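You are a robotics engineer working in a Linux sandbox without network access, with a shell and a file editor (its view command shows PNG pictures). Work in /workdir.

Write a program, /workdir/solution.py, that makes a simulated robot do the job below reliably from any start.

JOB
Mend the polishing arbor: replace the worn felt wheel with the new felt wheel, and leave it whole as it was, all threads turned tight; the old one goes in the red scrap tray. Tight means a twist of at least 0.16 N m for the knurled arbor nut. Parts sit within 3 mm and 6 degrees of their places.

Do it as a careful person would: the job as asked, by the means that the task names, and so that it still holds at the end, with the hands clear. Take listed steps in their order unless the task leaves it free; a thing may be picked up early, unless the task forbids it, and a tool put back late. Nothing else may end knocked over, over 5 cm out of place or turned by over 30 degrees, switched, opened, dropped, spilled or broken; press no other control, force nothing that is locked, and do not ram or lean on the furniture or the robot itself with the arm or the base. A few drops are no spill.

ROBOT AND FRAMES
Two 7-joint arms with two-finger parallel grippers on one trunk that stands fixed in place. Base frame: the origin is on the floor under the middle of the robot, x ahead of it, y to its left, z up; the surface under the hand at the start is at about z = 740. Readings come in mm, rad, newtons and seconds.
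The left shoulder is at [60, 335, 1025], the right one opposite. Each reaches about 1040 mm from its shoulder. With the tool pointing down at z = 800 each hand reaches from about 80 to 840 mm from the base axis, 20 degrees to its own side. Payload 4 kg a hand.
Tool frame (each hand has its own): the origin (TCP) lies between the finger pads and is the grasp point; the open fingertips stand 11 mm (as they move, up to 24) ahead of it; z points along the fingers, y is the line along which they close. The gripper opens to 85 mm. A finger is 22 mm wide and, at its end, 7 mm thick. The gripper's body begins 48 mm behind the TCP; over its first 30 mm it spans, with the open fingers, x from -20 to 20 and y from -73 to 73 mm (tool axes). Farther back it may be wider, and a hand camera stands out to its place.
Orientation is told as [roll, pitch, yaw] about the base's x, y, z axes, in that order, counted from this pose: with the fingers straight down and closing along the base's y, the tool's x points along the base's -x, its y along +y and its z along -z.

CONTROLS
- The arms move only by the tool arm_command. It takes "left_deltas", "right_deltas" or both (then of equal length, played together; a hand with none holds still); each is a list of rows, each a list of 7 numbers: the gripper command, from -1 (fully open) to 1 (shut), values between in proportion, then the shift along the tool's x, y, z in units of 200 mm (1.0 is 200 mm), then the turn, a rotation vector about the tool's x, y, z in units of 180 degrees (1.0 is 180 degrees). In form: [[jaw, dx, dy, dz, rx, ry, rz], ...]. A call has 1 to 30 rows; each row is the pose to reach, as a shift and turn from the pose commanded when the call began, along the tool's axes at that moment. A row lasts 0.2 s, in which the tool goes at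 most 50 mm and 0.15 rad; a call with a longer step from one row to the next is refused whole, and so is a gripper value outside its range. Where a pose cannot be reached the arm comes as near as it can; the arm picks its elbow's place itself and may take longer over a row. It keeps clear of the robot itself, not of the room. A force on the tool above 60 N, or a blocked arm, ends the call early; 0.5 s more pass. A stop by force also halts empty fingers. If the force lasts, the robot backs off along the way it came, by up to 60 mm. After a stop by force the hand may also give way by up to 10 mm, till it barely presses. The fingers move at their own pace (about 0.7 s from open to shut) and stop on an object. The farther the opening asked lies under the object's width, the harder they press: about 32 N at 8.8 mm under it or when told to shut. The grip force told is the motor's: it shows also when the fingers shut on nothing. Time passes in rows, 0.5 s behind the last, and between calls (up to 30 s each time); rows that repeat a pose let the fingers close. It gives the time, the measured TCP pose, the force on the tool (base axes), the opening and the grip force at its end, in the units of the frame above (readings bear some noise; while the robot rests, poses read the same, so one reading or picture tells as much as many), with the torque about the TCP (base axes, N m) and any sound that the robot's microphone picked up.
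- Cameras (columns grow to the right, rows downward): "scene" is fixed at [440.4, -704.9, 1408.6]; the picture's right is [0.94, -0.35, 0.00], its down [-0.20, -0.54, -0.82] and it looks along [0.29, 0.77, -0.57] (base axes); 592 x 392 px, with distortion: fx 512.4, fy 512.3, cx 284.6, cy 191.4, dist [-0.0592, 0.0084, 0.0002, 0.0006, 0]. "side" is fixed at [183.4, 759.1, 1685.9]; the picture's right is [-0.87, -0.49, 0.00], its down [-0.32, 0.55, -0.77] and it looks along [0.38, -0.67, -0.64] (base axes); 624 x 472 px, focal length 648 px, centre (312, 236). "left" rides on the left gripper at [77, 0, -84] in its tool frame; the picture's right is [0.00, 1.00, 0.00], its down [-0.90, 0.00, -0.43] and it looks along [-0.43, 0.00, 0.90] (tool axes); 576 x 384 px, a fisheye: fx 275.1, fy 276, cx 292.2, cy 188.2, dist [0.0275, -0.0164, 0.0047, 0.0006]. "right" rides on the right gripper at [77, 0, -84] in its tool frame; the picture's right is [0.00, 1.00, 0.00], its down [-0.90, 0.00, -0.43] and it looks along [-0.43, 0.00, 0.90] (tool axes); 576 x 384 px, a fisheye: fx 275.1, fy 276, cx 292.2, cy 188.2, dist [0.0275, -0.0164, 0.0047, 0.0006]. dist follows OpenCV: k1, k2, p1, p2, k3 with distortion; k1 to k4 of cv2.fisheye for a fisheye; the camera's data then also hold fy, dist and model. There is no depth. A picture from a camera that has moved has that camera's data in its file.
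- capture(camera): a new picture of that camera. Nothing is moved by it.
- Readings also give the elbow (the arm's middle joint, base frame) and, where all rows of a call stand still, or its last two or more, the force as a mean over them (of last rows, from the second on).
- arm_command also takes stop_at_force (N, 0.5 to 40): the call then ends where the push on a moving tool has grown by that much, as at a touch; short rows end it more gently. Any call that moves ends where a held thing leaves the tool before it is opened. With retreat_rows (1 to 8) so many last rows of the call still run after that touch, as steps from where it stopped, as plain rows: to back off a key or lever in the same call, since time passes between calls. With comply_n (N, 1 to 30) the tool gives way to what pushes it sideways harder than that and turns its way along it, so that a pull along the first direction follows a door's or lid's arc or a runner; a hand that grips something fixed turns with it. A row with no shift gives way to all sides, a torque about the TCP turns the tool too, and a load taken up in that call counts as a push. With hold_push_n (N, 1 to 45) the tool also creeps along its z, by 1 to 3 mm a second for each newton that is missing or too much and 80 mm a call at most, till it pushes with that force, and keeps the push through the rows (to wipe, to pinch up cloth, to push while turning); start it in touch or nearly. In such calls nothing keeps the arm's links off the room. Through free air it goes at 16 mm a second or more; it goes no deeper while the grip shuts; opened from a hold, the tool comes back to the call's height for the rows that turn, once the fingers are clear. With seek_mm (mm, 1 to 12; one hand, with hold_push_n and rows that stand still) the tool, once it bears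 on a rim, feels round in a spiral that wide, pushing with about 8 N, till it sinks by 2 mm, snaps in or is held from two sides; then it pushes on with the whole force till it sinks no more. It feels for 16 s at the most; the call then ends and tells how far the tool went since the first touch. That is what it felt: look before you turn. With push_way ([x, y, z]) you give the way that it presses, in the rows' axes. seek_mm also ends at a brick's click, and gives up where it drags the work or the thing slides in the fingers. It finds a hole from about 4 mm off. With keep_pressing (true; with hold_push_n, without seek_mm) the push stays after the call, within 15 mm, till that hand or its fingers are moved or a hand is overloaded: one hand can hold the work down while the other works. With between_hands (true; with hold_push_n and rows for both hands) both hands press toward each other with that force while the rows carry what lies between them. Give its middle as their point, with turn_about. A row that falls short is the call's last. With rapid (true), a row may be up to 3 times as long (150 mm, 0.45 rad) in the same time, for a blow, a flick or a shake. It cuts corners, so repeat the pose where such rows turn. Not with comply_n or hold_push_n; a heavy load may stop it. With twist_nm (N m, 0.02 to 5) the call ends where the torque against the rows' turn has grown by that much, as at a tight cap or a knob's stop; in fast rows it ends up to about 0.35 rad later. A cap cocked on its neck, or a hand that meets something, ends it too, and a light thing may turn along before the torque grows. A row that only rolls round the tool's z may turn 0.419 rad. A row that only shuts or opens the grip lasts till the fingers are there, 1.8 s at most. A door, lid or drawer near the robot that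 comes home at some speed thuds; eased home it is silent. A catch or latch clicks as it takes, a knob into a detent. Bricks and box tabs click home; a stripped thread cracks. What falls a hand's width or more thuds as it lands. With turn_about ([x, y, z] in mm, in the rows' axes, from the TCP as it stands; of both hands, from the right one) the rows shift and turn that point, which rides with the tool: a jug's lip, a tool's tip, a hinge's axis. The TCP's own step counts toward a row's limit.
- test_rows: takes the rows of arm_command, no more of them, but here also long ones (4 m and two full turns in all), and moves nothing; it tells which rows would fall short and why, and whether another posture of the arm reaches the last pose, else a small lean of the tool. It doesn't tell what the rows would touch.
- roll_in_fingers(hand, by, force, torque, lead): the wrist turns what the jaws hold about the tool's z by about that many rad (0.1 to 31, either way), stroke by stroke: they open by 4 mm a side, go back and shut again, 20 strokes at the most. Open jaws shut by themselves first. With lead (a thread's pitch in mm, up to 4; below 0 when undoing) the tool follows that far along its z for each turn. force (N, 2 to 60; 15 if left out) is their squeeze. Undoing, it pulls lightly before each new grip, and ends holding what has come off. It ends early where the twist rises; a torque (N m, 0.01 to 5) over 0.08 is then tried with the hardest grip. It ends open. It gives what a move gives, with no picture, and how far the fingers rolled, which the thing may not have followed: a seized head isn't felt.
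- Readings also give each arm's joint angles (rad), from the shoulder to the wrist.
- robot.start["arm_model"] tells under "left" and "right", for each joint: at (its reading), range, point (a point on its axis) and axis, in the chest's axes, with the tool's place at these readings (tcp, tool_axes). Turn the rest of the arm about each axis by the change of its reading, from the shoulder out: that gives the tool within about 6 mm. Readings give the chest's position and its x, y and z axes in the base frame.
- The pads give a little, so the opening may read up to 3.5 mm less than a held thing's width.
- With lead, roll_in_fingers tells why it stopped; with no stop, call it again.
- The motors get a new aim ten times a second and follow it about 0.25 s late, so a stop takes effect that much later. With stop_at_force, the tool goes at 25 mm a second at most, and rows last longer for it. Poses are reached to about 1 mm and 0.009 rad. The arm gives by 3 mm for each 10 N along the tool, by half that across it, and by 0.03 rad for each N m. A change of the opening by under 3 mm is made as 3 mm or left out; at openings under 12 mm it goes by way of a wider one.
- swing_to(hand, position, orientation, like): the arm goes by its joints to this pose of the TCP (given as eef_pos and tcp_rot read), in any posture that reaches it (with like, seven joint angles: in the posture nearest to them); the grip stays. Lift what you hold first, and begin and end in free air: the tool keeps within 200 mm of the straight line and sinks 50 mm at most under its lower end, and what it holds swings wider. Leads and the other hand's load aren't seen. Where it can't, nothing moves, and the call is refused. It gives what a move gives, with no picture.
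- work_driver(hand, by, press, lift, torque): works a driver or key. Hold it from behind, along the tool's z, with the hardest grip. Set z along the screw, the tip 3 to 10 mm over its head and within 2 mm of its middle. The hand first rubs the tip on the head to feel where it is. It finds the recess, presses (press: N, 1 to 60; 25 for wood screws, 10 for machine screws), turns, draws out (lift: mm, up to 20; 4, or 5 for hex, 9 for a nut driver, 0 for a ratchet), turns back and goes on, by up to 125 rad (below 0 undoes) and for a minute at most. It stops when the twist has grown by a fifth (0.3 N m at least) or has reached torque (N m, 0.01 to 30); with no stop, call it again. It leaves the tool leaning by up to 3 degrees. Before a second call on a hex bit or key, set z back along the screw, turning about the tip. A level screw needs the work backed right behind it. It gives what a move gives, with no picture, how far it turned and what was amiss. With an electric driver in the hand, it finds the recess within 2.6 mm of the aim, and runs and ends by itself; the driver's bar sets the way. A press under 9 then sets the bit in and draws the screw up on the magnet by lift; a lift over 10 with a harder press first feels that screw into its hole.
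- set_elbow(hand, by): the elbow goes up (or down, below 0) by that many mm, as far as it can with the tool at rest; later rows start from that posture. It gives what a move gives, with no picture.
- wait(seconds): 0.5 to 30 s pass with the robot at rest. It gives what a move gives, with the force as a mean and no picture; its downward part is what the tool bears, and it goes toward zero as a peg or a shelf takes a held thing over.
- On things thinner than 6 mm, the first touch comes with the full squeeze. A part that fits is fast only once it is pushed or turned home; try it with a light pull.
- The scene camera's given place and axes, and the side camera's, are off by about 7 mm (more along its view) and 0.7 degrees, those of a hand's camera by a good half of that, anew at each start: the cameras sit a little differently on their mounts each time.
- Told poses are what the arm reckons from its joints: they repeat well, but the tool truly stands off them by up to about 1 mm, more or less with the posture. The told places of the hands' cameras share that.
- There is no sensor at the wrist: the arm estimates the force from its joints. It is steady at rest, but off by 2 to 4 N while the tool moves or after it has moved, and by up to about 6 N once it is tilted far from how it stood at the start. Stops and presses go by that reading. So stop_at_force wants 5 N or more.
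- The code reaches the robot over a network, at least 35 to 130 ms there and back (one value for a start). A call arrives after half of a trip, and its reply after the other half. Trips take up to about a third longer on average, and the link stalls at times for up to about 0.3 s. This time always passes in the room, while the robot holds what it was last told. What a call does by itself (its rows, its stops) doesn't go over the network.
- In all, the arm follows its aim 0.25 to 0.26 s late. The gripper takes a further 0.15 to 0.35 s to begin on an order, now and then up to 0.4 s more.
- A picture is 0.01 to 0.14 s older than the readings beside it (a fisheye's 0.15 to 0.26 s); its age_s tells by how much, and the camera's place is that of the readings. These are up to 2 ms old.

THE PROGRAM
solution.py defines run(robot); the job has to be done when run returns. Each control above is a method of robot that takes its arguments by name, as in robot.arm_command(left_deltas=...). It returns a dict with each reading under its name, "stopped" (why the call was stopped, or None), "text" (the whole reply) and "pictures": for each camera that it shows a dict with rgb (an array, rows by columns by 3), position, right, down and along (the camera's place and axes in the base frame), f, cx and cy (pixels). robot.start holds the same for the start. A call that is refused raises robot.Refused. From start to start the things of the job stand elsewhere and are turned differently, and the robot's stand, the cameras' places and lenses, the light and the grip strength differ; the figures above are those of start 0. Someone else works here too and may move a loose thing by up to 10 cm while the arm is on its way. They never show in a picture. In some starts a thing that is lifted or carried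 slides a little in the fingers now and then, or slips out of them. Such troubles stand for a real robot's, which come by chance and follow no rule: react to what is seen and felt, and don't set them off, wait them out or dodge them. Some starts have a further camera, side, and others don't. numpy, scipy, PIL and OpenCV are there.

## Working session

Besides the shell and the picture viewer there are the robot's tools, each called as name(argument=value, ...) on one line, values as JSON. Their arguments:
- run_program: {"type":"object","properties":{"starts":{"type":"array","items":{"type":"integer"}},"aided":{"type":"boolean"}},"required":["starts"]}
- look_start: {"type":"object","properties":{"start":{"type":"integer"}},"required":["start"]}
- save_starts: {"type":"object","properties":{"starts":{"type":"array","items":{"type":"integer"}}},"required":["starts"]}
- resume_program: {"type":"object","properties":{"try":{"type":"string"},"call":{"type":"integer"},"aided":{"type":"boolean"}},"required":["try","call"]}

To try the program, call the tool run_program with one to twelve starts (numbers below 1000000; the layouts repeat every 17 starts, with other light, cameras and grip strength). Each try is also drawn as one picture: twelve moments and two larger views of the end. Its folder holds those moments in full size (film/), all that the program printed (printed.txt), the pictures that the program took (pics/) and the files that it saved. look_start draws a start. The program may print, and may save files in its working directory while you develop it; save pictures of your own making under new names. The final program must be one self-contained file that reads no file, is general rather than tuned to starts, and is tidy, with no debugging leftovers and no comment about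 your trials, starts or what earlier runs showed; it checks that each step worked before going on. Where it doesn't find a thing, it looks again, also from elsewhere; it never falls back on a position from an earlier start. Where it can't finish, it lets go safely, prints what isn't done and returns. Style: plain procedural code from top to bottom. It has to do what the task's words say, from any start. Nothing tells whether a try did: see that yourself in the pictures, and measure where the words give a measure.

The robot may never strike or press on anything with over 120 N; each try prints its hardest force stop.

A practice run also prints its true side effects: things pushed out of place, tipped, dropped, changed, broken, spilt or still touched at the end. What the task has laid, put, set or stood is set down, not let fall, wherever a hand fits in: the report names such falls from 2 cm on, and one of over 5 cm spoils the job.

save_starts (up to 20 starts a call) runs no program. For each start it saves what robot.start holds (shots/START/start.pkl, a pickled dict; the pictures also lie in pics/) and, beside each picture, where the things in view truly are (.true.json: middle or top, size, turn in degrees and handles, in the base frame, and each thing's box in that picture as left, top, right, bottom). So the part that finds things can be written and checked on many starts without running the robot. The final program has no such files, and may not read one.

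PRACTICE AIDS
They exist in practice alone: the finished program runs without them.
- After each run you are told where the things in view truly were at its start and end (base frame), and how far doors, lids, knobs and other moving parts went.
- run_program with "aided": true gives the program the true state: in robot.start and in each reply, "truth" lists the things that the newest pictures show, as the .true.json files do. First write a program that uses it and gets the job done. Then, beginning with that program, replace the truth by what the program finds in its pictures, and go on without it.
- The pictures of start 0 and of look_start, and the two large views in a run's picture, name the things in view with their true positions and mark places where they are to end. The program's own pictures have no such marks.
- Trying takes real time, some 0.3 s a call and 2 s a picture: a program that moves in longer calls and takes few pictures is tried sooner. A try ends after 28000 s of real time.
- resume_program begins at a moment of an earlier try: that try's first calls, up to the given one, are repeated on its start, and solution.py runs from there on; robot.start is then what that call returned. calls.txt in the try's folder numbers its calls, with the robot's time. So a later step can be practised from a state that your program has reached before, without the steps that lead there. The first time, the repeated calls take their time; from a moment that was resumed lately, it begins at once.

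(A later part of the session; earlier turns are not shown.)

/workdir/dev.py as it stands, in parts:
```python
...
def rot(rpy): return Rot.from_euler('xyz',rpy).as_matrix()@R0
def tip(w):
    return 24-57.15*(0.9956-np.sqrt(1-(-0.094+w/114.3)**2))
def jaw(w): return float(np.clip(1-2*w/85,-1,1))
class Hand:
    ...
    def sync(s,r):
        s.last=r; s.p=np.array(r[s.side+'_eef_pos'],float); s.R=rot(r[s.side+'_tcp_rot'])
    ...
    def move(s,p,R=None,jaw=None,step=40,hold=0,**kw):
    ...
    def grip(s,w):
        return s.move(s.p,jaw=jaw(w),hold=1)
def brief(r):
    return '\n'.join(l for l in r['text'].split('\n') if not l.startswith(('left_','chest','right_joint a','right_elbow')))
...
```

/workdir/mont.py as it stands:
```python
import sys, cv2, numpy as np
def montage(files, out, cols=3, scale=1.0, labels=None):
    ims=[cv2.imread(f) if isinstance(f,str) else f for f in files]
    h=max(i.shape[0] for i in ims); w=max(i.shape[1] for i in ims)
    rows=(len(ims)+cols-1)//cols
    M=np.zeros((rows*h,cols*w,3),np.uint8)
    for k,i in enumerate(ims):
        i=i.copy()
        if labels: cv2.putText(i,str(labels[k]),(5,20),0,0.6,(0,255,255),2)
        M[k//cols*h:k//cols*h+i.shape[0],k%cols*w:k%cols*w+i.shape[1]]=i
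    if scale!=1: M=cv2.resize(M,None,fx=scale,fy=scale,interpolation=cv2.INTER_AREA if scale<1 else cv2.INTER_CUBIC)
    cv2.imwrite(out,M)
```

```bash
cd /workdir; cat runs/003_start1/calls.txt | tail -4; cat >> dev.py <<'E'
def truth(r,names=('cotton','flange','nut','spacer','felt')):
    print('     ',' | '.join('%s %s y%s t%s'%(t['name'],t.get('centre'),t['yaw'],t.get('tilt'))+(' '+str(t['size']) if 'spacer' in t['name'] else '') for t in r['truth'] if any(n in t['name'] for n in names)))
E
cat > solution.py <<'E'
import sys; sys.path.insert(0,'/workdir')
from dev import *
def run(robot):
    a=np.array([600,-100.])
    h=Hand(robot,'right'); h.jaw=jaw(50)
    for i in range(8):
        r=robot.roll_in_fingers(hand='right',by=-3.14,lead=-1.5,force=30,torque=0.6); print(brief(r))
        truth(robot.capture(camera='right'),['nut'])
        if r['right_grasp_force']>5: break
    h.sync(r); h.jaw=jaw(28)
    h.move(h.p+[0,0,10],step=5); truth(robot.capture(camera='right'),['nut'])
    h.move([*a,940],rot([0,0,0])); truth(robot.capture(camera='right'),['nut'])
    spots=[(600,-220),(600,-300),(520,-300),(520,-220)]
    def put(xy,z,w):
        h.move([*xy,940]); h.move([*xy,z+8],hold=1); h.move([*xy,z-4],step=3,stop_at_force=6); truth(robot.capture(camera='right'))
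        h.grip(w+16); h.move([*xy,800]); truth(robot.capture(camera='right')); h.move([*xy,940])
    put(spots[0],740+896-871,34)
    for xy,(w,z0) in zip(spots[1:],[(40,861),(56,847),(32,837)]):
        h.move([*a,940],jaw=jaw(w+16)); truth(robot.capture(camera='right'))
        z=z0+2+tip(w)
        h.move([*a,z],step=20,hold=2); robot.capture(camera='right')
        h.grip(w-6); truth(robot.capture(camera='right'))
        h.move([*a,940],step=10); truth(robot.capture(camera='right'))
        put(xy,z-z0+740,w)
    h.move([*a,940],jaw=jaw(72)); truth(robot.capture(camera='right'))
E
```

```text
14 199.8 s roll_in_fingers
15 199.9 s capture
16 238.7 s roll_in_fingers
17 238.8 s capture
```

resume_program(try="003_start1", call=16, aided=true)

```text
start 1: the program ran to its end; ended at 349 s after 66 calls; force stops 0; side effects: none; picture: runs/004_start1/film.png
truly, at the start (base frame, mm): sisal wheel middle [600.0, -100.0, 806.0], turned -90.0 degrees; new felt wheel middle [459.0, -137.0, 747.0], turned 71.0 degrees; cotton wheel middle [600.0, -100.0, 854.0], turned -90.0 degrees; arbor flange middle [600.0, -100.0, 865.0], turned -90.0 degrees; knurled arbor nut middle [600.0, -100.0, 879.0], turned -90.0 degrees; worn felt wheel middle [600.0, -100.0, 830.0], turned -90.0 degrees; red scrap tray top [640.0, 150.0, 744.0], turned -90.0 degrees
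truly, at the end (base frame, mm): sisal wheel middle [600.0, -100.0, 806.0], turned -90.0 degrees; new felt wheel middle [459.0, -137.0, 747.0], turned 71.0 degrees; arbor spacer middle [519.0, -220.0, 745.0], turned -90.0 degrees; cotton wheel middle [520.0, -299.0, 747.0], turned -90.0 degrees; arbor flange middle [601.0, -300.0, 744.0], turned -95.0 degrees; knurled arbor nut middle [602.0, -220.0, 748.0], turned 128.0 degrees; worn felt wheel middle [600.0, -100.0, 830.0], turned -90.0 degrees; red scrap tray top [640.0, 150.0, 744.0], turned -90.0 degrees; scrap tray middle [640.0, 150.0, 755.0], turned -90.0 degrees; leaflet middle [884.0, 8.0, 873.0], turned -69.0 degrees; steel test ball middle [492.0, 242.0, 752.0], turned -91.0 degrees; odds tin middle [492.0, 242.0, 749.0], turned -91.0 degrees
0
move [ 600. -100.  940.] 337.3 [600.1, -100.0, 940.7] [0.0, 0.0, 0.005] F [1.7, -2.3, -1.2] T [0.58, 0.35, -0.16] o 30.1 17.2 None
      new felt wheel [459.0, -137.0, 747.0] y71.0 t0 | arbor spacer [600.0, -100.0, 920.0] y-90.0 t0 [30.0, 30.0, 10.0] | cotton wheel [520.0, -299.0, 747.0] y-90.0 t0 | arbor flange [601.0, -300.0, 744.0] y-95.0 t0 | knurled arbor nut [602.0, -220.0, 748.0] y128.0 t0 | worn felt wheel [600.0, -100.0, 830.0] y-90.0 t0
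move [ 520. -220.  940.] 338.8 [519.8, -221.0, 940.1] [0.002, -0.002, 0.005] F [1.0, -1.2, -1.3] T [0.27, 0.38, -0.03] o 30.1 17.2 None
move [ 520.  -220.   773.3] 340.6 [520.0, -220.1, 773.2] [-0.002, 0.0, 0.004] F [2.3, -2.8, 0.3] T [0.58, 0.5, 0.04] o 30.1 16.9 None
move [ 520.  -220.   761.3] 342.2 [520.7, -220.9, 765.5] [-0.002, 0.0, 0.004] F [-0.8, -1.6, 0.1] T [0.39, 0.09, 0.12] o 30.1 17.1 stopped in row 4 (right hand): the force on the tool changed by as much as was asked; the commanded pose now lies on the row's line, as far along as the tool got
      new felt wheel [459.0, -137.0, 747.0] y71.0 t0 | arbor spacer [520.0, -221.0, 745.0] y-90.0 t0 [30.0, 30.0, 10.0] | cotton wheel [520.0, -299.0, 747.0] y-90.0 t0 | arbor flange [601.0, -300.0, 744.0] y-95.0 t0 | knurled arbor nut [602.0, -220.0, 748.0] y128.0 t0 | worn felt wheel [600.0, -100.0, 830.0] y-90.0 t0
move [ 520.7 -220.9  765.5] 343.9 [519.8, -220.6, 765.5] [-0.002, 0.0, 0.004] F [-0.3, -1.9, 1.2] T [0.45, 0.07, 0.1] o 48.1 0.0 None
move [ 520. -220.  800.] 344.9 [519.4, -219.7, 800.1] [0.0, 0.0, 0.004] F [1.8, -1.3, -1.8] T [0.44, 0.54, -0.12] o 48.1 0.1 None
      new felt wheel [459.0, -137.0, 747.0] y71.0 t0 | arbor spacer [519.0, -220.0, 745.0] y-90.0 t0 [30.0, 30.0, 10.0] | cotton wheel [520.0, -299.0, 747.0] y-90.0 t0 | arbor flange [601.0, -300.0, 744.0] y-95.0 t0 | knurled arbor nut [602.0, -220.0, 748.0] y128.0 t0 | worn felt wheel [600.0, -100.0, 830.0] y-90.0 t0
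move [ 520. -220.  940.] 346.5 [519.6, -219.9, 939.9] [0.0, 0.0, 0.004] F [3.0, -1.3, -1.1] T [0.29, 0.52, -0.16] o 48.1 0.0 None
move [ 600. -100.  940.] 348.7 [599.9, -100.9, 940.7] [0.0, 0.0, 0.004] F [-0.5, -0.3, 1.5] T [0.16, 0.14, -0.02] o 72.0 0.1 None
      new felt wheel [459.0, -137.0, 747.0] y71.0 t0 | arbor spacer [519.0, -220.0, 745.0] y-90.0 t0 [30.0, 30.0, 10.0] | cotton wheel [520.0, -299.0, 747.0] y-90.0 t0 | arbor flange [601.0, -300.0, 744.0] y-95.0 t0 | knurled arbor nut [602.0, -220.0, 748.0] y128.0 t0 | worn felt wheel [600.0, -100.0, 830.0] y-90.0 t0
```

```bash
cd /workdir; d=$(ls -d runs/* | tail -1); echo $d; cat $d/printed.txt | cut -c1-330
```

```text
runs/004_start1
t: 261.2
right_eef_pos: [599.7, -100.3, 905.3]
right_tcp_rot: [-0.005, 0.007, -0.033]
right_contact_force: [3.1, -0.4, -0.7]
right_mean force: [2.79, -0.28, -0.15]
right_torque: [0.22, 0.65, -0.02]
right_opening: 50.8
right_grasp_force: 0.2
fingers rolled: -3.142
strokes: 2
      knurled arbor nut [600.0, -100.0, 888.0] y86.0 t0
t: 283.8
right_eef_pos: [599.1, -100.2, 909.9]
right_tcp_rot: [-0.003, 0.007, -0.046]
right_contact_force: [0.7, -0.6, -2.9]
right_torque: [0.15, 0.18, -0.27]
right_opening: 34.0
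right_grasp_force: 35.4
fingers rolled: -3.142
strokes: 2
stopped: it has come off its thread and is still held
      knurled arbor nut [601.0, -100.0, 894.0] y120.0 t1
move [ 599.1 -100.2  919.9] 284.9 [598.6, -100.3, 920.4] [-0.003, 0.007, -0.044] F [0.4, -2.0, -0.9] T [0.37, 0.2, -0.21] o 34.0 22.3 None
      knurled arbor nut [600.0, -100.0, 904.0] y120.0 t1
move [ 600. -100.  940.] 285.9 [600.1, -99.6, 940.6] [-0.006, 0.0, 0.003] F [1.1, -1.3, -1.0] T [0.37, 0.3, 0.04] o 34.0 22.3 None
      knurled arbor nut [602.0, -99.0, 924.0] y123.0 t1
move [ 600. -220.  940.] 287.2 [599.0, -220.0, 941.1] [0.003, 0.003, 0.005] F [0.3, -0.7, -1.3] T [0.27, 0.17, -0.11] o 34.0 22.3 None
move [ 600. -220.  773.] 289.0 [600.3, -220.2, 773.2] [0.002, 0.003, 0.004] F [3.3, -1.7, -1.7] T [0.23, 0.58, -0.14] o 33.7 21.1 None
move [ 600. -220.  761.] 290.6 [600.2, -220.0, 764.8] [0.0, 0.003, 0.004] F [0.2, -0.2, 2.6] T [0.07, 0.17, 0.04] o 33.7 21.0 stopped in row 4 (right hand): the force on the tool changed by as much as was asked; the commanded pose now lies on the row's line, as far along as the tool got
      arbor flange [600.0, -100.0, 794.0] y-90.0 t0 | arbor spacer [600.0, -100.0, 818.0] y-90.0 t0 [30.0, 30.0, 10.0] | new felt wheel [459.0, -137.0, 747.0] y71.0 t0 | cotton wheel [600.0, -100.0, 854.0] y-90.0 t0 | arbor flange [600.0, -100.0, 865.0] y-90.0 t0 | knurled arbor nut [602.0, -220.0, 749.0] y128.0 t1 | worn felt w
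move [ 600.2 -220.   764.8] 292.1 [600.2, -220.0, 764.8] [0.0, 0.003, 0.004] F [0.6, -0.1, 2.3] T [0.07, 0.15, 0.03] o 49.7 0.1 None
move [ 600. -220.  800.] 293.0 [600.5, -219.8, 800.5] [0.002, 0.001, 0.004] F [2.6, -2.2, -0.6] T [0.51, 0.55, -0.11] o 49.7 0.1 None
      arbor flange [600.0, -100.0, 794.0] y-90.0 t0 | arbor spacer [600.0, -100.0, 818.0] y-90.0 t0 [30.0, 30.0, 10.0] | new felt wheel [459.0, -137.0, 747.0] y71.0 t0 | arbor spacer [600.0, -100.0, 842.0] y-90.0 t0 [30.0, 30.0, 10.0] | cotton wheel [600.0, -100.0, 854.0] y-90.0 t0 | arbor flange [600.0, -100.0, 865.0] y-90.0 t0
move [ 600. -220.  940.] 294.7 [599.6, -220.1, 940.0] [0.002, 0.001, 0.004] F [1.2, -0.1, -0.6] T [0.22, 0.19, -0.13] o 49.7 0.1 None
move [ 600. -100.  940.] 296.4 [599.8, -99.4, 940.1] [0.0, 0.001, 0.004] F [1.9, -1.1, 0.3] T [0.22, 0.41, -0.03] o 55.6 0.0 None
      new felt wheel [459.0, -137.0, 747.0] y71.0 t0 | cotton wheel [600.0, -100.0, 854.0] y-90.0 t0 | arbor flange [600.0, -100.0, 865.0] y-90.0 t0 | knurled arbor nut [602.0, -220.0, 748.0] y128.0 t0 | worn felt wheel [600.0, -100.0, 830.0] y-90.0 t0
move [ 600.  -100.   885.3] 298.1 [599.1, -100.3, 885.0] [0.0, 0.001, 0.004] F [1.8, -0.9, 1.9] T [0.24, 0.33, 0.07] o 55.6 0.0 None
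move [ 600.  -100.   885.3] 299.8 [599.2, -100.2, 885.5] [0.002, 0.001, 0.004] F [2.0, -0.5, 2.2] T [0.17, 0.37, 0.03] o 40.0 28.1 None
      new felt wheel [459.0, -137.0, 747.0] y71.0 t0 | cotton wheel [600.0, -100.0, 854.0] y-90.0 t0 | arbor flange [600.0, -100.0, 865.0] y-90.0 t0 | knurled arbor nut [602.0, -220.0, 748.0] y128.0 t0 | worn felt wheel [600.0, -100.0, 830.0] y-90.0 t0
move [ 600. -100.  940.] 301.8 [599.0, -99.7, 940.2] [0.002, 0.001, 0.004] F [1.6, 1.0, -1.2] T [0.06, 0.36, -0.3] o 40.0 27.6 None
      new felt wheel [459.0, -137.0, 747.0] y71.0 t0 | cotton wheel [600.0, -100.0, 854.0] y-90.0 t0 | arbor flange [600.0, -99.0, 920.0] y-90.0 t0 | knurled arbor nut [602.0, -220.0, 748.0] y128.0 t0 | worn felt wheel [600.0, -100.0, 830.0] y-90.0 t0
move [ 600. -300.  940.] 303.5 [599.3, -299.5, 940.1] [0.004, 0.002, 0.005] F [1.6, -0.4, -1.6] T [0.17, 0.39, 0.04] o 40.0 28.2 None
move [ 600.  -300.   772.3] 305.3 [599.5, -299.7, 771.7] [0.002, 0.002, 0.003] F [1.2, -1.1, -0.3] T [0.41, 0.35, -0.19] o 39.6 27.4 None
move [ 600.  -300.   760.3] 306.8 [600.1, -300.0, 765.1] [0.0, 0.002, 0.004] F [0.0, -2.1, 2.6] T [0.43, 0.02, -0.05] o 39.6 27.5 stopped in row 4 (right hand): the force on the tool changed by as much as was asked; the commanded pose now lies on the row's line, as far along as the tool got
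      arbor flange [600.0, -100.0, 794.0] y-90.0 t0 | new felt wheel [459.0, -137.0, 747.0] y71.0 t0 | cotton wheel [600.0, -100.0, 854.0] y-90.0 t0 | arbor flange [601.0, -300.0, 745.0] y-95.0 t0 | knurled arbor nut [602.0, -220.0, 748.0] y128.0 t0 | worn felt wheel [600.0, -100.0, 830.0] y-90.0 t0
move [ 600.1 -300.   765.1] 308.4 [600.1, -300.0, 765.1] [0.0, 0.002, 0.004] F [-0.3, -2.2, 2.4] T [0.43, 0.03, -0.04] o 56.0 0.1 None
move [ 600. -300.  800.] 309.3 [599.2, -300.2, 800.1] [0.0, 0.002, 0.004] F [2.1, -1.2, 1.2] T [0.3, 0.45, -0.06] o 56.0 0.1 None
      arbor flange [600.0, -100.0, 794.0] y-90.0 t0 | arbor spacer [600.0, -100.0, 818.0] y-90.0 t0 [30.0, 30.0, 10.0] | new felt wheel [459.0, -137.0, 747.0] y71.0 t0 | cotton wheel [600.0, -100.0, 854.0] y-90.0 t0 | arbor flange [601.0, -300.0, 744.0] y-95.0 t0 | knurled arbor nut [602.0, -220.0, 748.0] y128.0 t0 | worn felt w
move [ 600. -300.  940.] 310.9 [599.4, -300.3, 940.3] [0.002, 0.0, 0.004] F [1.5, 0.0, -0.2] T [0.14, 0.33, 0.01] o 56.0 0.0 None
move [ 600. -100.  940.] 312.7 [598.9, -99.4, 939.5] [0.0, 0.002, 0.004] F [2.9, -3.0, 1.2] T [0.67, 0.52, -0.02] o 72.0 0.0 None
      new felt wheel [459.0, -137.0, 747.0] y71.0 t0 | cotton wheel [600.0, -100.0, 854.0] y-90.0 t0 | arbor flange [601.0, -300.0, 744.0] y-95.0 t0 | knurled arbor nut [602.0, -220.0, 748.0] y128.0 t0 | worn felt wheel [600.0, -100.0, 830.0] y-90.0 t0
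move [ 600.  -100.   868.6] 314.6 [599.8, -99.6, 868.3] [0.0, 0.002, 0.004] F [1.2, -3.4, 0.8] T [0.64, 0.33, -0.05] o 72.0 0.1 None
move [ 600.  -100.   868.6] 316.6 [599.8, -100.0, 869.0] [0.0, 0.0, 0.004] F [1.4, -2.3, 1.0] T [0.41, 0.34, -0.08] o 56.0 20.9 None
      new felt wheel [459.0, -137.0, 747.0] y71.0 t0 | cotton wheel [600.0, -100.0, 854.0] y-90.0 t0 | arbor flange [601.0, -300.0, 744.0] y-95.0 t0 | knurled arbor nut [602.0, -220.0, 748.0] y128.0 t0 | worn felt wheel [600.0, -100.0, 830.0] y-90.0 t0
move [ 600. -100.  940.] 319.0 [599.6, -99.9, 940.1] [0.0, 0.0, 0.004] F [4.1, -2.4, -1.8] T [0.55, 0.79, -0.34] o 56.0 21.6 None
      new felt wheel [459.0, -137.0, 747.0] y71.0 t0 | arbor spacer [600.0, -100.0, 842.0] y-90.0 t0 [30.0, 30.0, 10.0] | cotton wheel [600.0, -100.0, 925.0] y-90.0 t0 | arbor flange [601.0, -300.0, 744.0] y-95.0 t0 | knurled arbor nut [602.0, -220.0, 748.0] y128.0 t0 | worn felt wheel [600.0, -100.0, 830.0] y-90.0 t0
move [ 520. -300.  940.] 320.9 [519.0, -299.8, 940.3] [0.002, 0.0, 0.004] F [1.5, 0.5, -1.5] T [0.11, 0.42, -0.08] o 56.0 21.6 None
move [ 520.  -300.   769.6] 322.7 [519.5, -299.9, 769.6] [0.0, 0.0, 0.004] F [1.3, -0.7, 1.0] T [0.17, 0.4, 0.0] o 56.0 21.0 None
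move [ 520.  -300.   757.6] 324.3 [519.8, -299.5, 761.7] [-0.002, 0.0, 0.004] F [0.8, -1.0, 3.5] T [0.26, 0.39, 0.05] o 56.0 21.6 stopped in row 4 (right hand): the force on the tool changed by as much as was asked; the commanded pose now lies on the row's line, as far along as the tool got
      arbor flange [600.0, -100.0, 794.0] y-90.0 t0 | arbor spacer [600.0, -100.0, 818.0] y-90.0 t0 [30.0, 30.0, 10.0] | new felt wheel [459.0, -137.0, 747.0] y71.0 t0 | cotton wheel [520.0, -299.0, 747.0] y-90.0 t0 | arbor flange [601.0, -300.0, 744.0] y-95.0 t0 | knurled arbor nut [602.0, -220.0, 748.0] y128.0 t0 | worn felt w
move [ 519.8 -299.5  761.7] 325.8 [519.8, -299.5, 761.7] [0.0, 0.0, 0.004] F [0.8, -0.8, 2.8] T [0.29, 0.38, 0.04] o 72.0 0.0 None
move [ 520. -300.  800.] 326.6 [519.4, -300.4, 799.9] [-0.002, 0.0, 0.004] F [1.6, -1.3, -0.3] T [0.23, 0.39, -0.15] o 72.0 0.1 None
      arbor flange [600.0, -100.0, 794.0] y-90.0 t0 | arbor spacer [600.0, -100.0, 818.0] y-90.0 t0 [30.0, 30.0, 10.0] | new felt wheel [459.0, -137.0, 747.0] y71.0 t0 | arbor spacer [600.0, -100.0, 842.0] y-90.0 t0 [30.0, 30.0, 10.0] | cotton wheel [520.0, -299.0, 747.0] y-90.0 t0 | arbor flange [601.0, -300.0, 744.0] y-95.0 t0
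move [ 520. -300.  940.] 328.1 [520.1, -301.0, 940.4] [0.0, -0.002, 0.004] F [2.0, -1.5, 0.9] T [0.33, 0.45, -0.05] o 72.0 0.1 None
move [ 600. -100.  940.] 330.7 [600.4, -102.0, 941.0] [0.0, 0.0, 0.004] F [1.5, -0.2, -0.2] T [0.14, 0.45, -0.15] o 48.1 0.0 None
      new felt wheel [459.0, -137.0, 747.0] y71.0 t0 | arbor spacer [600.0, -100.0, 842.0] y-90.0 t0 [30.0, 30.0, 10.0] | cotton wheel [520.0, -299.0, 747.0] y-90.0 t0 | arbor flange [601.0, -300.0, 744.0] y-95.0 t0 | knurled arbor nut [602.0, -220.0, 748.0] y128.0 t0 | worn felt wheel [600.0, -100.0, 830.0] y-90.0 t0
move [ 600.  -100.   862.3] 333.4 [599.9, -100.2, 862.6] [-0.002, 0.0, 0.004] F [2.1, -2.2, 0.9] T [0.45, 0.39, -0.12] o 48.1 0.1 None
move [ 600.  -100.   862.3] 334.9 [600.4, -100.4, 862.4] [-0.002, 0.0, 0.004] F [1.4, -2.1, 0.4] T [0.44, 0.3, -0.1] o 30.1 17.3 None
      new felt wheel [459.0, -137.0, 747.0] y71.0 t0 | arbor spacer [600.0, -100.0, 842.0] y-90.0 t0 [30.0, 30.0, 10.0] | cotton wheel [520.0, -299.0, 747.0] y-90.0 t0 | arbor flange [601.0, -300.0, 744.0] y-95.0 t0 | knurled arbor nut [602.0, -220.0, 748.0] y128.0 t0 | worn felt wheel [600.0, -100.0, 830.0] y-90.0 t0
move [ 600. -100.  940.] 337.3 [600.1, -100.0, 940.7] [0.0, 0.0, 0.005] F [1.7, -2.3, -1.2] T [0.58, 0.35, -0.16] o 30.1 17.2 None
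      new felt wheel [459.0, -137.0, 747.0] y71.0 t0 | arbor spacer [600.0, -100.0, 920.0] y-90.0 t0 [30.0, 30.0, 10.0] | cotton wheel [520.0, -299.0, 747.0] y-90.0 t0 | arbor flange [601.0, -300.0, 744.0] y-95.0 t0 | knurled arbor nut [602.0, -220.0, 748.0] y128.0 t0 | worn felt wheel [600.0, -100.0, 830.0] y-90.0 t0
move [ 520. -220.  940.] 338.8 [519.8, -221.0, 940.1] [0.002, -0.002, 0.005] F [1.0, -1.2, -1.3] T [0.27, 0.38, -0.03] o 30.1 17.2 None
move [ 520.  -220.   773.3] 340.6 [520.0, -220.1, 773.2] [-0.002, 0.0, 0.004] F [2.3, -2.8, 0.3] T [0.58, 0.5, 0.04] o 30.1 16.9 None
move [ 520.  -220.   761.3] 342.2 [520.7, -220.9, 765.5] [-0.002, 0.0, 0.004] F [-0.8, -1.6, 0.1] T [0.39, 0.09, 0.12] o 30.1 17.1 stopped in row 4 (right hand): the force on the tool changed by as much as was asked; the commanded pose now lies on the row's line, as far along as the tool got
      new felt wheel [459.0, -137.0, 747.0] y71.0 t0 | arbor spacer [520.0, -221.0, 745.0] y-90.0 t0 [30.0, 30.0, 10.0] | cotton wheel [520.0, -299.0, 747.0] y-90.0 t0 | arbor flange [601.0, -300.0, 744.0] y-95.0 t0 | knurled arbor nut [602.0, -220.0, 748.0] y128.0 t0 | worn felt wheel [600.0, -100.0, 830.0] y-90.0 t0
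move [ 520.7 -220.9  765.5] 343.9 [519.8, -220.6, 765.5] [-0.002, 0.0, 0.004] F [-0.3, -1.9, 1.2] T [0.45, 0.07, 0.1] o 48.1 0.0 None
move [ 520. -220.  800.] 344.9 [519.4, -219.7, 800.1] [0.0, 0.0, 0.004] F [1.8, -1.3, -1.8] T [0.44, 0.54, -0.12] o 48.1 0.1 None
      new felt wheel [459.0, -137.0, 747.0] y71.0 t0 | arbor spacer [519.0, -220.0, 745.0] y-90.0 t0 [30.0, 30.0, 10.0] | cotton wheel [520.0, -299.0, 747.0] y-90.0 t0 | arbor flange [601.0, -300.0, 744.0] y-95.0 t0 | knurled arbor nut [602.0, -220.0, 748.0] y128.0 t0 | worn felt wheel [600.0, -100.0, 830.0] y-90.0 t0
move [ 520. -220.  940.] 346.5 [519.6, -219.9, 939.9] [0.0, 0.0, 0.004] F [3.0, -1.3, -1.1] T [0.29, 0.52, -0.16] o 48.1 0.0 None
move [ 600. -100.  940.] 348.7 [599.9, -100.9, 940.7] [0.0, 0.0, 0.004] F [-0.5, -0.3, 1.5] T [0.16, 0.14, -0.02] o 72.0 0.1 None
      new felt wheel [459.0, -137.0, 747.0] y71.0 t0 | arbor spacer [519.0, -220.0, 745.0] y-90.0 t0 [30.0, 30.0, 10.0] | cotton wheel [520.0, -299.0, 747.0] y-90.0 t0 | arbor flange [601.0, -300.0, 744.0] y-95.0 t0 | knurled arbor nut [602.0, -220.0, 748.0] y128.0 t0 | worn felt wheel [600.0, -100.0, 830.0] y-90.0 t0
```

```bash
cd /workdir; python3 -c "
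from mont import *; import glob
f=sorted(glob.glob('runs/004_start1/pics/*right.png'));print(len(f),[x[-13:-10] for x in f])
f=f[-23:]
sel=[1,3,4,6,7,9,11,13,15,18,19,22]
montage([f[i] for i in sel],'v/a.png',3,labels=[f[i][-13:-10] for i in sel])
"
```

```text
25 ['027', '030', '032', '034', '038', '041', '044', '046', '049', '051', '055', '058', '061', '063', '066', '068', '072', '075', '078', '081', '083', '085', '089', '092', '095']
```

View /workdir/v/a.png

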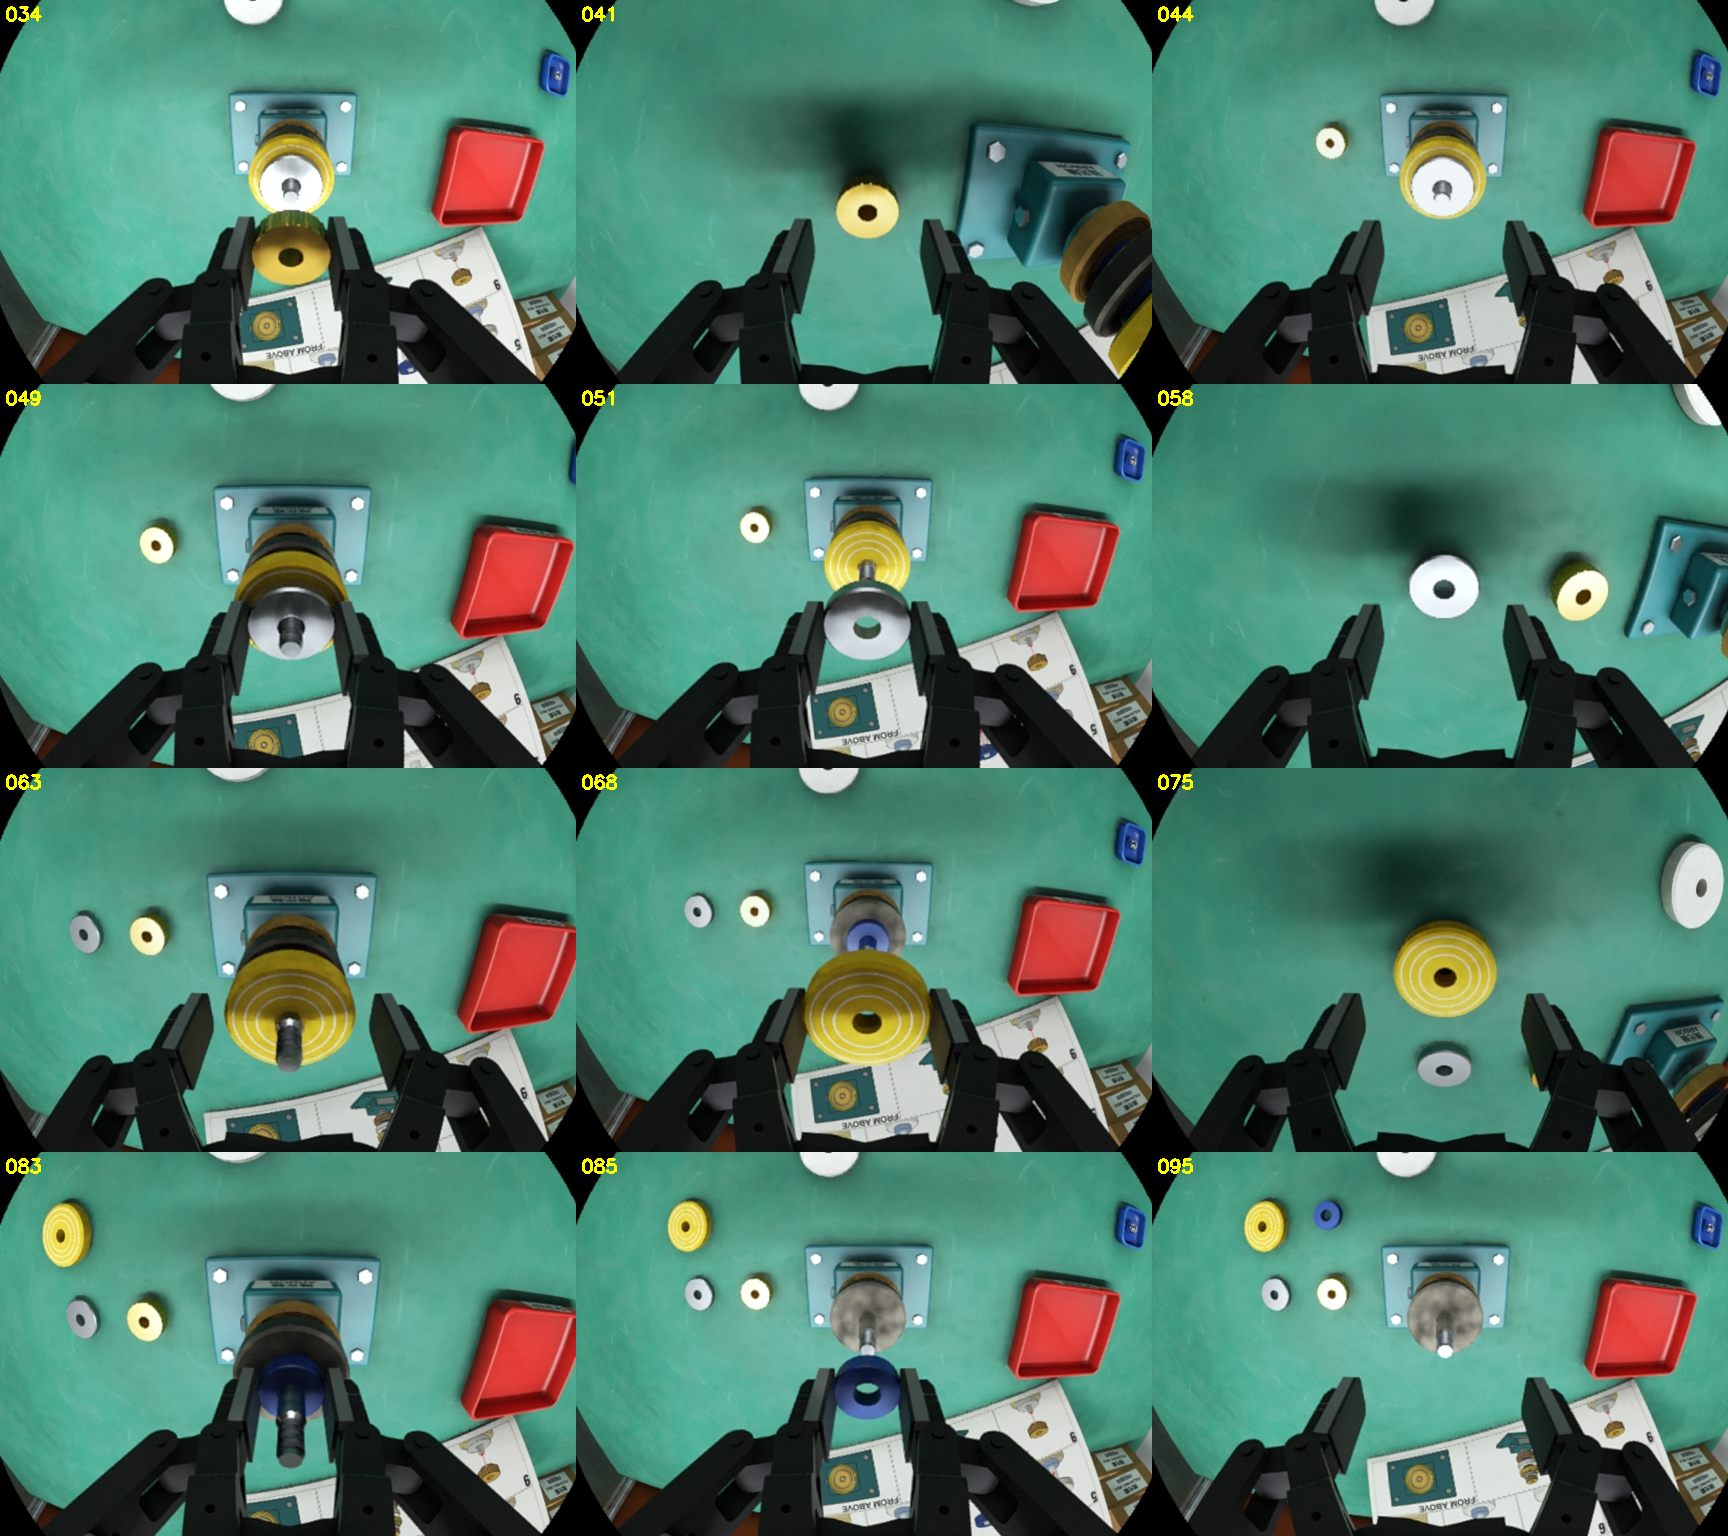

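```bash
cd /workdir; cat >> dev.py <<'E'
def where(r,name,zmax=2000,zmin=0):
    c=[t for t in r['truth'] if name in t['name'] and 'centre' in t and zmin<t['centre'][2]<zmax]
    return np.array(c[0]['centre']) if c else None
E
cat > solution.py <<'E'
import sys; sys.path.insert(0,'/workdir')
from dev import *
def run(robot):
    a=np.array([600,-100.])
    h=Hand(robot,'right'); h.jaw=jaw(72)
    def put(xy,z,w):
        h.move([*xy,940]); h.move([*xy,z+8],hold=1); h.move([*xy,z-4],step=3,stop_at_force=6)
        h.grip(w+16); h.move([*xy,940])
    z=823+3+tip(56)
    h.move([*a,z],rot([0,0,0]),step=20,hold=2); h.grip(50); h.move([*a,940],step=10); truth(robot.capture(camera='right'),['worn'])
    put((440,-260),z-823+740,56)
    for nm,xy,w,z0 in [('new',(459,-137),56,823),('spacer',(519,-220),30,837),('cotton',(520,-299),56,847),('flange',(601,-300),40,861),('nut',(602,-220),34,880)]:
        h.move([*xy,940],jaw=jaw(w+16)); h.move([*xy,800],hold=1); robot.capture(camera='right')
        zt=2+tip(w)
        h.move([*xy,740+zt],step=10,hold=1); h.grip(w-7)
        h.move([*xy,940]); h.move([*a,940],hold=2); truth(robot.capture(camera='right'),[nm])
        h.move([*a,890+zt],hold=1); robot.capture(camera='right')
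        h.move([*a,z0+zt-4],step=4,stop_at_force=7); truth(robot.capture(camera='right'),[nm])
        if nm=='nut': break
        h.grip(w+16); h.move([*a,940]); truth(robot.capture(camera='right'),[nm])
    for i in range(10):
        r=robot.roll_in_fingers(hand='right',by=6.28,lead=1.5,force=20,torque=0.3); print(brief(r))
        truth(robot.capture(camera='right'),['nut'])
        if r['stopped']: break
E
```

```text
(no output)
```

resume_program(try="004_start1", call=66, aided=true)

```text
start 1: the program ran to its end; ended at 643 s after 95 calls; force stops 0; side effects: none; picture: runs/005_start1/film.png
truly, at the start (base frame, mm): sisal wheel middle [600.0, -100.0, 806.0], turned -90.0 degrees; new felt wheel middle [459.0, -137.0, 747.0], turned 71.0 degrees; cotton wheel middle [600.0, -100.0, 854.0], turned -90.0 degrees; arbor flange middle [600.0, -100.0, 865.0], turned -90.0 degrees; knurled arbor nut middle [600.0, -100.0, 879.0], turned -90.0 degrees; worn felt wheel middle [600.0, -100.0, 830.0], turned -90.0 degrees; red scrap tray top [640.0, 150.0, 744.0], turned -90.0 degrees
truly, at the end (base frame, mm): sisal wheel middle [600.0, -100.0, 806.0], turned -90.0 degrees; new felt wheel middle [600.0, -100.0, 830.0], turned 71.0 degrees; arbor spacer middle [440.0, -258.0, 759.0], turned -90.0 degrees; cotton wheel middle [600.0, -100.0, 844.0], turned -94.0 degrees; arbor flange middle [600.0, -100.0, 855.0], turned -89.0 degrees; knurled arbor nut middle [600.0, -100.0, 879.0], turned 124.0 degrees; worn felt wheel middle [441.0, -258.0, 747.0], turned -90.0 degrees; red scrap tray top [640.0, 150.0, 744.0], turned -90.0 degrees; scrap tray middle [640.0, 150.0, 755.0], turned -90.0 degrees; leaflet middle [884.0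, 8.0, 873.0], turned -69.0 degrees; steel test ball middle [492.0, 242.0, 752.0], turned -91.0 degrees; odds tin middle [492.0, 242.0, 749.0], turned -91.0 degrees
s asked; the commanded pose now lies on the row's line, as far along as the tool got
      knurled arbor nut [600.0, -100.0, 888.0] y127.0 t0
t: 461.0
right_eef_pos: [599.9, -100.2, 903.0]
right_tcp_rot: [-0.002, 0.0, 3.141]
right_contact_force: [0.3, -0.4, 0.3]
right_mean force: [0.23, -0.37, 0.14]
right_torque: [0.2, 0.22, 0.07]
right_opening: 50.4
right_grasp_force: 0.0
fingers rolled: 6.283
strokes: 3
      knurled arbor nut [600.0, -100.0, 887.0] y127.0 t0
t: 494.8
right_eef_pos: [600.1, -100.4, 901.8]
right_tcp_rot: [-0.005, -0.002, -3.138]
right_contact_force: [0.4, -1.1, -0.1]
right_mean force: [0.3, -1.08, -0.08]
right_torque: [0.44, 0.1, -0.1]
right_opening: 50.4
right_grasp_force: 0.0
fingers rolled: 6.283
strokes: 4
      knurled arbor nut [600.0, -100.0, 885.0] y128.0 t0
t: 528.1
right_eef_pos: [600.5, -100.7, 899.9]
right_tcp_rot: [-0.009, -0.008, -3.142]
right_contact_force: [2.1, -2.5, -1.1]
right_mean force: [2.08, -2.38, -1.21]
right_torque: [0.54, 0.45, -0.01]
right_opening: 50.4
right_grasp_force: 0.2
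fingers rolled: 6.283
strokes: 4
      knurled arbor nut [600.0, -100.0, 884.0] y130.0 t0
t: 561.6
right_eef_pos: [600.3, -100.6, 897.9]
right_tcp_rot: [-0.019, -0.009, 3.14]
right_contact_force: [1.1, 0.6, 0.4]
right_mean force: [1.08, 0.52, 0.37]
right_torque: [0.16, 0.37, 0.02]
right_opening: 50.0
right_grasp_force: 0.1
fingers rolled: 6.283
strokes: 4
      knurled arbor nut [600.0, -100.0, 882.0] y133.0 t0
t: 594.7
right_eef_pos: [599.6, -100.7, 896.8]
right_tcp_rot: [-0.026, -0.021, 3.136]
right_contact_force: [1.4, -1.6, -1.2]
right_mean force: [1.44, -1.65, -1.24]
right_torque: [0.42, 0.45, 0.01]
right_opening: 49.1
right_grasp_force: 0.1
fingers rolled: 6.283
strokes: 4
      knurled arbor nut [600.0, -100.0, 881.0] y134.0 t0
t: 629.9
right_eef_pos: [600.5, -100.6, 896.0]
right_tcp_rot: [-0.028, -0.018, 3.136]
right_contact_force: [2.7, 0.1, 0.2]
right_mean force: [2.51, -0.26, 0.11]
right_torque: [0.23, 0.65, 0.12]
right_opening: 49.1
right_grasp_force: 0.1
fingers rolled: 6.283
strokes: 4
      knurled arbor nut [600.0, -100.0, 879.0] y135.0 t0
t: 642.8
right_eef_pos: [600.6, -100.6, 895.7]
right_tcp_rot: [-0.014, -0.03, 2.936]
right_contact_force: [2.7, -0.6, -0.7]
right_mean force: [1.86, -0.57, -0.27]
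right_torque: [0.19, 0.59, -0.02]
right_opening: 50.0
right_grasp_force: 0.1
fingers rolled: 0.017
strokes: 2
stopped: the twist at the wrist rose to the torque asked for
      knurled arbor nut [600.0, -100.0, 879.0] y124.0 t0
```

```bash
cd /workdir; d=$(ls -d runs/* | tail -1); echo $d; cat $d/printed.txt | cut -c1-200 | grep -v -E "^move \[.* 940\.\]" | head -90
```

```text
runs/005_start1
move [ 600.  -100.   845.6] 335.4 [599.8, -98.6, 844.4] [0.0, 0.0, 0.004] F [0.7, -2.2, 1.5] T [0.46, 0.17, 0.05] o 72.0 0.0 None
move [ 600.  -100.   845.6] 337.5 [600.2, -100.1, 845.1] [0.0, -0.005, 0.002] F [1.5, -4.9, 1.6] T [0.4, 0.27, -0.06] o 56.0 21.8 None
      worn felt wheel [600.0, -98.0, 925.0] y-90.0 t1
move [ 440.  -260.   770.6] 344.8 [440.1, -258.5, 770.0] [0.001, -0.002, 0.0] F [1.6, 0.0, -0.2] T [0.14, 0.41, 0.04] o 56.0 22.0 None
move [ 440.  -260.   758.6] 346.4 [440.6, -258.6, 762.2] [0.0, -0.002, 0.0] F [2.2, -1.5, 2.7] T [0.29, 0.49, 0.1] o 56.0 21.6 stopped in row 4 (right hand): the force on the tool changed by as much a
move [ 440.6 -258.6  762.2] 348.5 [439.7, -258.4, 762.2] [0.0, -0.002, 0.0] F [2.4, -0.9, 1.1] T [0.32, 0.56, 0.08] o 72.0 0.1 None
move [ 459. -137.  800.] 353.1 [457.5, -137.4, 799.4] [0.0, -0.002, 0.0] F [0.4, -1.3, 1.7] T [0.33, 0.2, 0.05] o 72.0 0.0 None
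move [ 459.  -137.   761.6] 354.9 [458.1, -137.0, 760.5] [0.0, -0.002, 0.0] F [1.0, -1.5, 1.7] T [0.44, 0.25, 0.01] o 72.0 0.1 None
move [ 459.  -137.   761.6] 356.8 [458.1, -137.1, 760.6] [0.0, -0.002, 0.0] F [1.2, -1.4, 1.4] T [0.4, 0.3, -0.01] o 54.7 21.5 None
      new felt wheel [600.0, -100.0, 925.0] y71.0 t0
move [ 600.  -100.   911.6] 362.8 [599.1, -100.4, 910.7] [-0.002, -0.002, 0.002] F [2.8, -0.8, -0.4] T [0.31, 0.52, 0.01] o 54.7 21.7 None
move [ 600.  -100.   840.6] 367.4 [599.3, -100.0, 843.6] [0.0, -0.002, 0.0] F [0.1, -1.1, 1.8] T [0.25, 0.18, 0.04] o 54.7 21.8 stopped in row 18 (right hand): the force on the tool changed by as much
      new felt wheel [600.0, -100.0, 830.0] y71.0 t0
move [ 599.3 -100.   843.6] 368.9 [599.3, -99.9, 843.6] [0.0, -0.002, 0.0] F [0.4, -0.8, 1.4] T [0.25, 0.19, 0.04] o 72.0 0.1 None
      new felt wheel [600.0, -100.0, 830.0] y71.0 t0
move [ 519. -220.  800.] 374.0 [518.1, -220.4, 799.4] [-0.002, -0.002, 0.0] F [1.3, 0.0, 1.5] T [0.11, 0.3, 0.12] o 46.1 0.0 None
move [ 519.  -220.   765.4] 375.8 [518.4, -219.6, 764.4] [0.0, -0.002, 0.0] F [2.0, -1.0, 3.6] T [0.33, 0.41, 0.15] o 46.1 0.0 None
move [ 519.  -220.   765.4] 377.4 [518.4, -219.7, 764.4] [0.0, -0.002, 0.0] F [2.0, -0.9, 3.6] T [0.33, 0.4, 0.15] o 23.2 0.1 None
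      arbor spacer [440.0, -258.0, 759.0] y-90.0 t0 [30.0, 30.0, 10.0]
move [ 600.  -100.   915.4] 381.9 [600.1, -100.6, 914.5] [-0.002, -0.002, 0.0] F [2.4, -1.3, 0.2] T [0.14, 0.54, -0.01] o 23.2 0.1 None
move [ 600.  -100.   858.4] 386.0 [599.3, -100.5, 860.8] [-0.002, 0.0, 0.0] F [2.1, -2.1, 3.5] T [0.45, 0.61, 0.07] o 23.2 0.1 stopped in row 15 (right hand): the force on the tool changed by as much 
      arbor spacer [440.0, -258.0, 759.0] y-90.0 t0 [30.0, 30.0, 10.0]
move [ 599.3 -100.5  860.8] 387.5 [600.4, -100.7, 861.0] [-0.002, 0.0, 0.0] F [0.3, -2.0, 1.4] T [0.42, 0.34, 0.05] o 46.1 0.1 None
      arbor spacer [440.0, -258.0, 759.0] y-90.0 t0 [30.0, 30.0, 10.0]
move [ 520. -299.  800.] 392.1 [520.3, -298.1, 799.5] [0.0, -0.002, 0.0] F [1.1, -2.3, -0.4] T [0.44, 0.29, -0.02] o 72.0 0.1 None
move [ 520.  -299.   761.6] 393.9 [520.4, -298.4, 760.9] [0.0, -0.002, 0.002] F [0.5, -2.6, 1.8] T [0.54, 0.25, 0.08] o 72.0 0.1 None
move [ 520.  -299.   761.6] 395.8 [520.4, -298.5, 761.2] [0.0, -0.002, 0.002] F [0.5, -2.8, 1.2] T [0.59, 0.24, 0.07] o 55.6 28.2 None
      cotton wheel [601.0, -100.0, 926.0] y-95.0 t0
move [ 600.  -100.   911.6] 400.7 [601.2, -100.3, 912.1] [0.0, -0.002, 0.002] F [1.4, -2.0, -0.8] T [0.46, 0.26, -0.11] o 55.6 28.1 None
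move [ 600.  -100.   864.6] 403.1 [600.6, -100.1, 886.8] [0.0, -0.002, 0.002] F [0.7, -2.0, 0.5] T [0.48, 0.28, -0.07] o 55.6 28.2 stopped in row 9 (right hand): the force on the tool changed by as mu
      cotton wheel [601.0, -100.0, 873.0] y-95.0 t0
move [ 600.6 -100.1  886.8] 404.7 [600.5, -100.1, 886.7] [0.0, -0.002, 0.002] F [0.7, -2.0, 0.5] T [0.5, 0.3, -0.07] o 72.7 0.0 None
      cotton wheel [600.0, -100.0, 844.0] y-94.0 t0
move [ 601. -300.  800.] 409.4 [600.0, -299.2, 799.3] [0.0, 0.002, 0.0] F [1.1, -2.4, 2.5] T [0.48, 0.29, 0.07] o 55.6 0.0 None
move [ 601.  -300.   764.3] 411.2 [600.1, -299.7, 763.6] [0.0, 0.0, 0.0] F [1.7, -1.6, 2.5] T [0.31, 0.32, -0.05] o 55.6 0.0 None
move [ 601.  -300.   764.3] 413.1 [600.3, -300.0, 763.9] [0.0, 0.0, 0.0] F [1.2, -1.8, 3.2] T [0.39, 0.26, -0.06] o 40.0 34.8 None
      arbor flange [600.0, -99.0, 920.0] y-90.0 t0
move [ 600.  -100.   914.3] 418.2 [600.4, -99.1, 913.9] [0.0, 0.0, 0.0] F [1.7, -2.1, -1.4] T [0.53, 0.41, 0.03] o 40.0 35.1 None
move [ 600.  -100.   881.3] 421.5 [600.1, -100.0, 881.6] [-0.002, 0.0, -0.002] F [1.9, -3.6, -1.7] T [0.35, 0.37, 0.08] o 40.0 35.6 None
      arbor flange [600.0, -100.0, 862.0] y-90.0 t0
move [ 600.  -100.   881.3] 423.3 [600.3, -99.1, 882.3] [-0.002, 0.0, -0.002] F [0.8, -1.0, 0.6] T [0.16, 0.18, 0.03] o 56.0 0.1 None
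      arbor flange [600.0, -100.0, 855.0] y-89.0 t0
move [ 602. -220.  800.] 428.1 [601.9, -219.1, 799.7] [-0.002, 0.0, 0.0] F [-0.1, -1.1, 1.5] T [0.44, 0.06, 0.05] o 50.0 0.0 None
move [ 602.  -220.   765.1] 429.9 [601.1, -220.0, 764.2] [-0.002, 0.0, -0.002] F [0.4, -1.2, 1.4] T [0.27, 0.21, 0.06] o 50.0 0.0 None
move [ 602.  -220.   765.1] 431.9 [601.2, -220.1, 764.4] [-0.002, 0.0, -0.002] F [0.4, -1.3, 1.4] T [0.27, 0.2, 0.05] o 34.0 34.9 None
      knurled arbor nut [601.0, -99.0, 923.0] y127.0 t0
move [ 600.  -100.   915.1] 436.6 [599.7, -100.1, 915.4] [-0.002, 0.0, -0.002] F [1.8, -2.1, 0.1] T [0.37, 0.38, -0.02] o 33.7 34.3 None
move [ 600.  -100.   901.1] 438.3 [599.6, -100.2, 904.2] [-0.002, 0.0, -0.002] F [1.8, -2.2, 3.6] T [0.47, 0.37, 0.09] o 33.7 34.4 stopped in row 4 (right hand): the force on the tool changed by as mu
      knurled arbor nut [600.0, -100.0, 888.0] y127.0 t0
t: 461.0
right_eef_pos: [599.9, -100.2, 903.0]
right_tcp_rot: [-0.002, 0.0, 3.141]
right_contact_force: [0.3, -0.4, 0.3]
right_mean force: [0.23, -0.37, 0.14]
right_torque: [0.2, 0.22, 0.07]
right_opening: 50.4
right_grasp_force: 0.0
fingers rolled: 6.283
strokes: 3
      knurled arbor nut [600.0, -100.0, 887.0] y127.0 t0
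t: 494.8
right_eef_pos: [600.1, -100.4, 901.8]
right_tcp_rot: [-0.005, -0.002, -3.138]
right_contact_force: [0.4, -1.1, -0.1]
right_mean force: [0.3, -1.08, -0.08]
right_torque: [0.44, 0.1, -0.1]
right_opening: 50.4
right_grasp_force: 0.0
fingers rolled: 6.283
strokes: 4
      knurled arbor nut [600.0, -100.0, 885.0] y128.0 t0
t: 528.1
right_eef_pos: [600.5, -100.7, 899.9]
right_tcp_rot: [-0.009, -0.008, -3.142]
right_contact_force: [2.1, -2.5, -1.1]
right_mean force: [2.08, -2.38, -1.21]
right_torque: [0.54, 0.45, -0.01]
right_opening: 50.4
right_grasp_force: 0.2
fingers rolled: 6.283
strokes: 4
      knurled arbor nut [600.0, -100.0, 884.0] y130.0 t0
t: 561.6
right_eef_pos: [600.3, -100.6, 897.9]
right_tcp_rot: [-0.019, -0.009, 3.14]
right_contact_force: [1.1, 0.6, 0.4]
right_mean force: [1.08, 0.52, 0.37]
right_torque: [0.16, 0.37, 0.02]
right_opening: 50.0
right_grasp_force: 0.1
```

```bash
cd /workdir; tail -3 runs/005_start1/calls.txt; cat > solution.py <<'E'
import sys; sys.path.insert(0,'/workdir')
from dev import *
def run(robot):
    a=np.array([600,-100.])
    h=Hand(robot,'right'); h.jaw=jaw(50)
    h.move([*a,896],rot([0,0,2.94]),hold=2)
    h.move(h.p,jaw=1,hold=3)
    def step(d,n):
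        for i in range(n):
            r=robot.arm_command(right_deltas=[[1,0,0,0,0,0,d/np.pi]]*3)
            print('%.2f'%d,r['right_tcp_rot'][2],r['right_torque'],r.get('right_mean force'),r['right_grasp_force'],r['stopped'],[l for l in r['text'].split('\n') if 'sound' in l or 'heard' in l],end=' ')
            if i%3==2: truth(robot.capture(camera='right'),['nut'])
            else: print()
    step(-0.02,15); step(0.02,15); step(0.03,24)
E
```

```text
159 630.0 s capture
160 642.8 s roll_in_fingers
161 642.9 s capture
```

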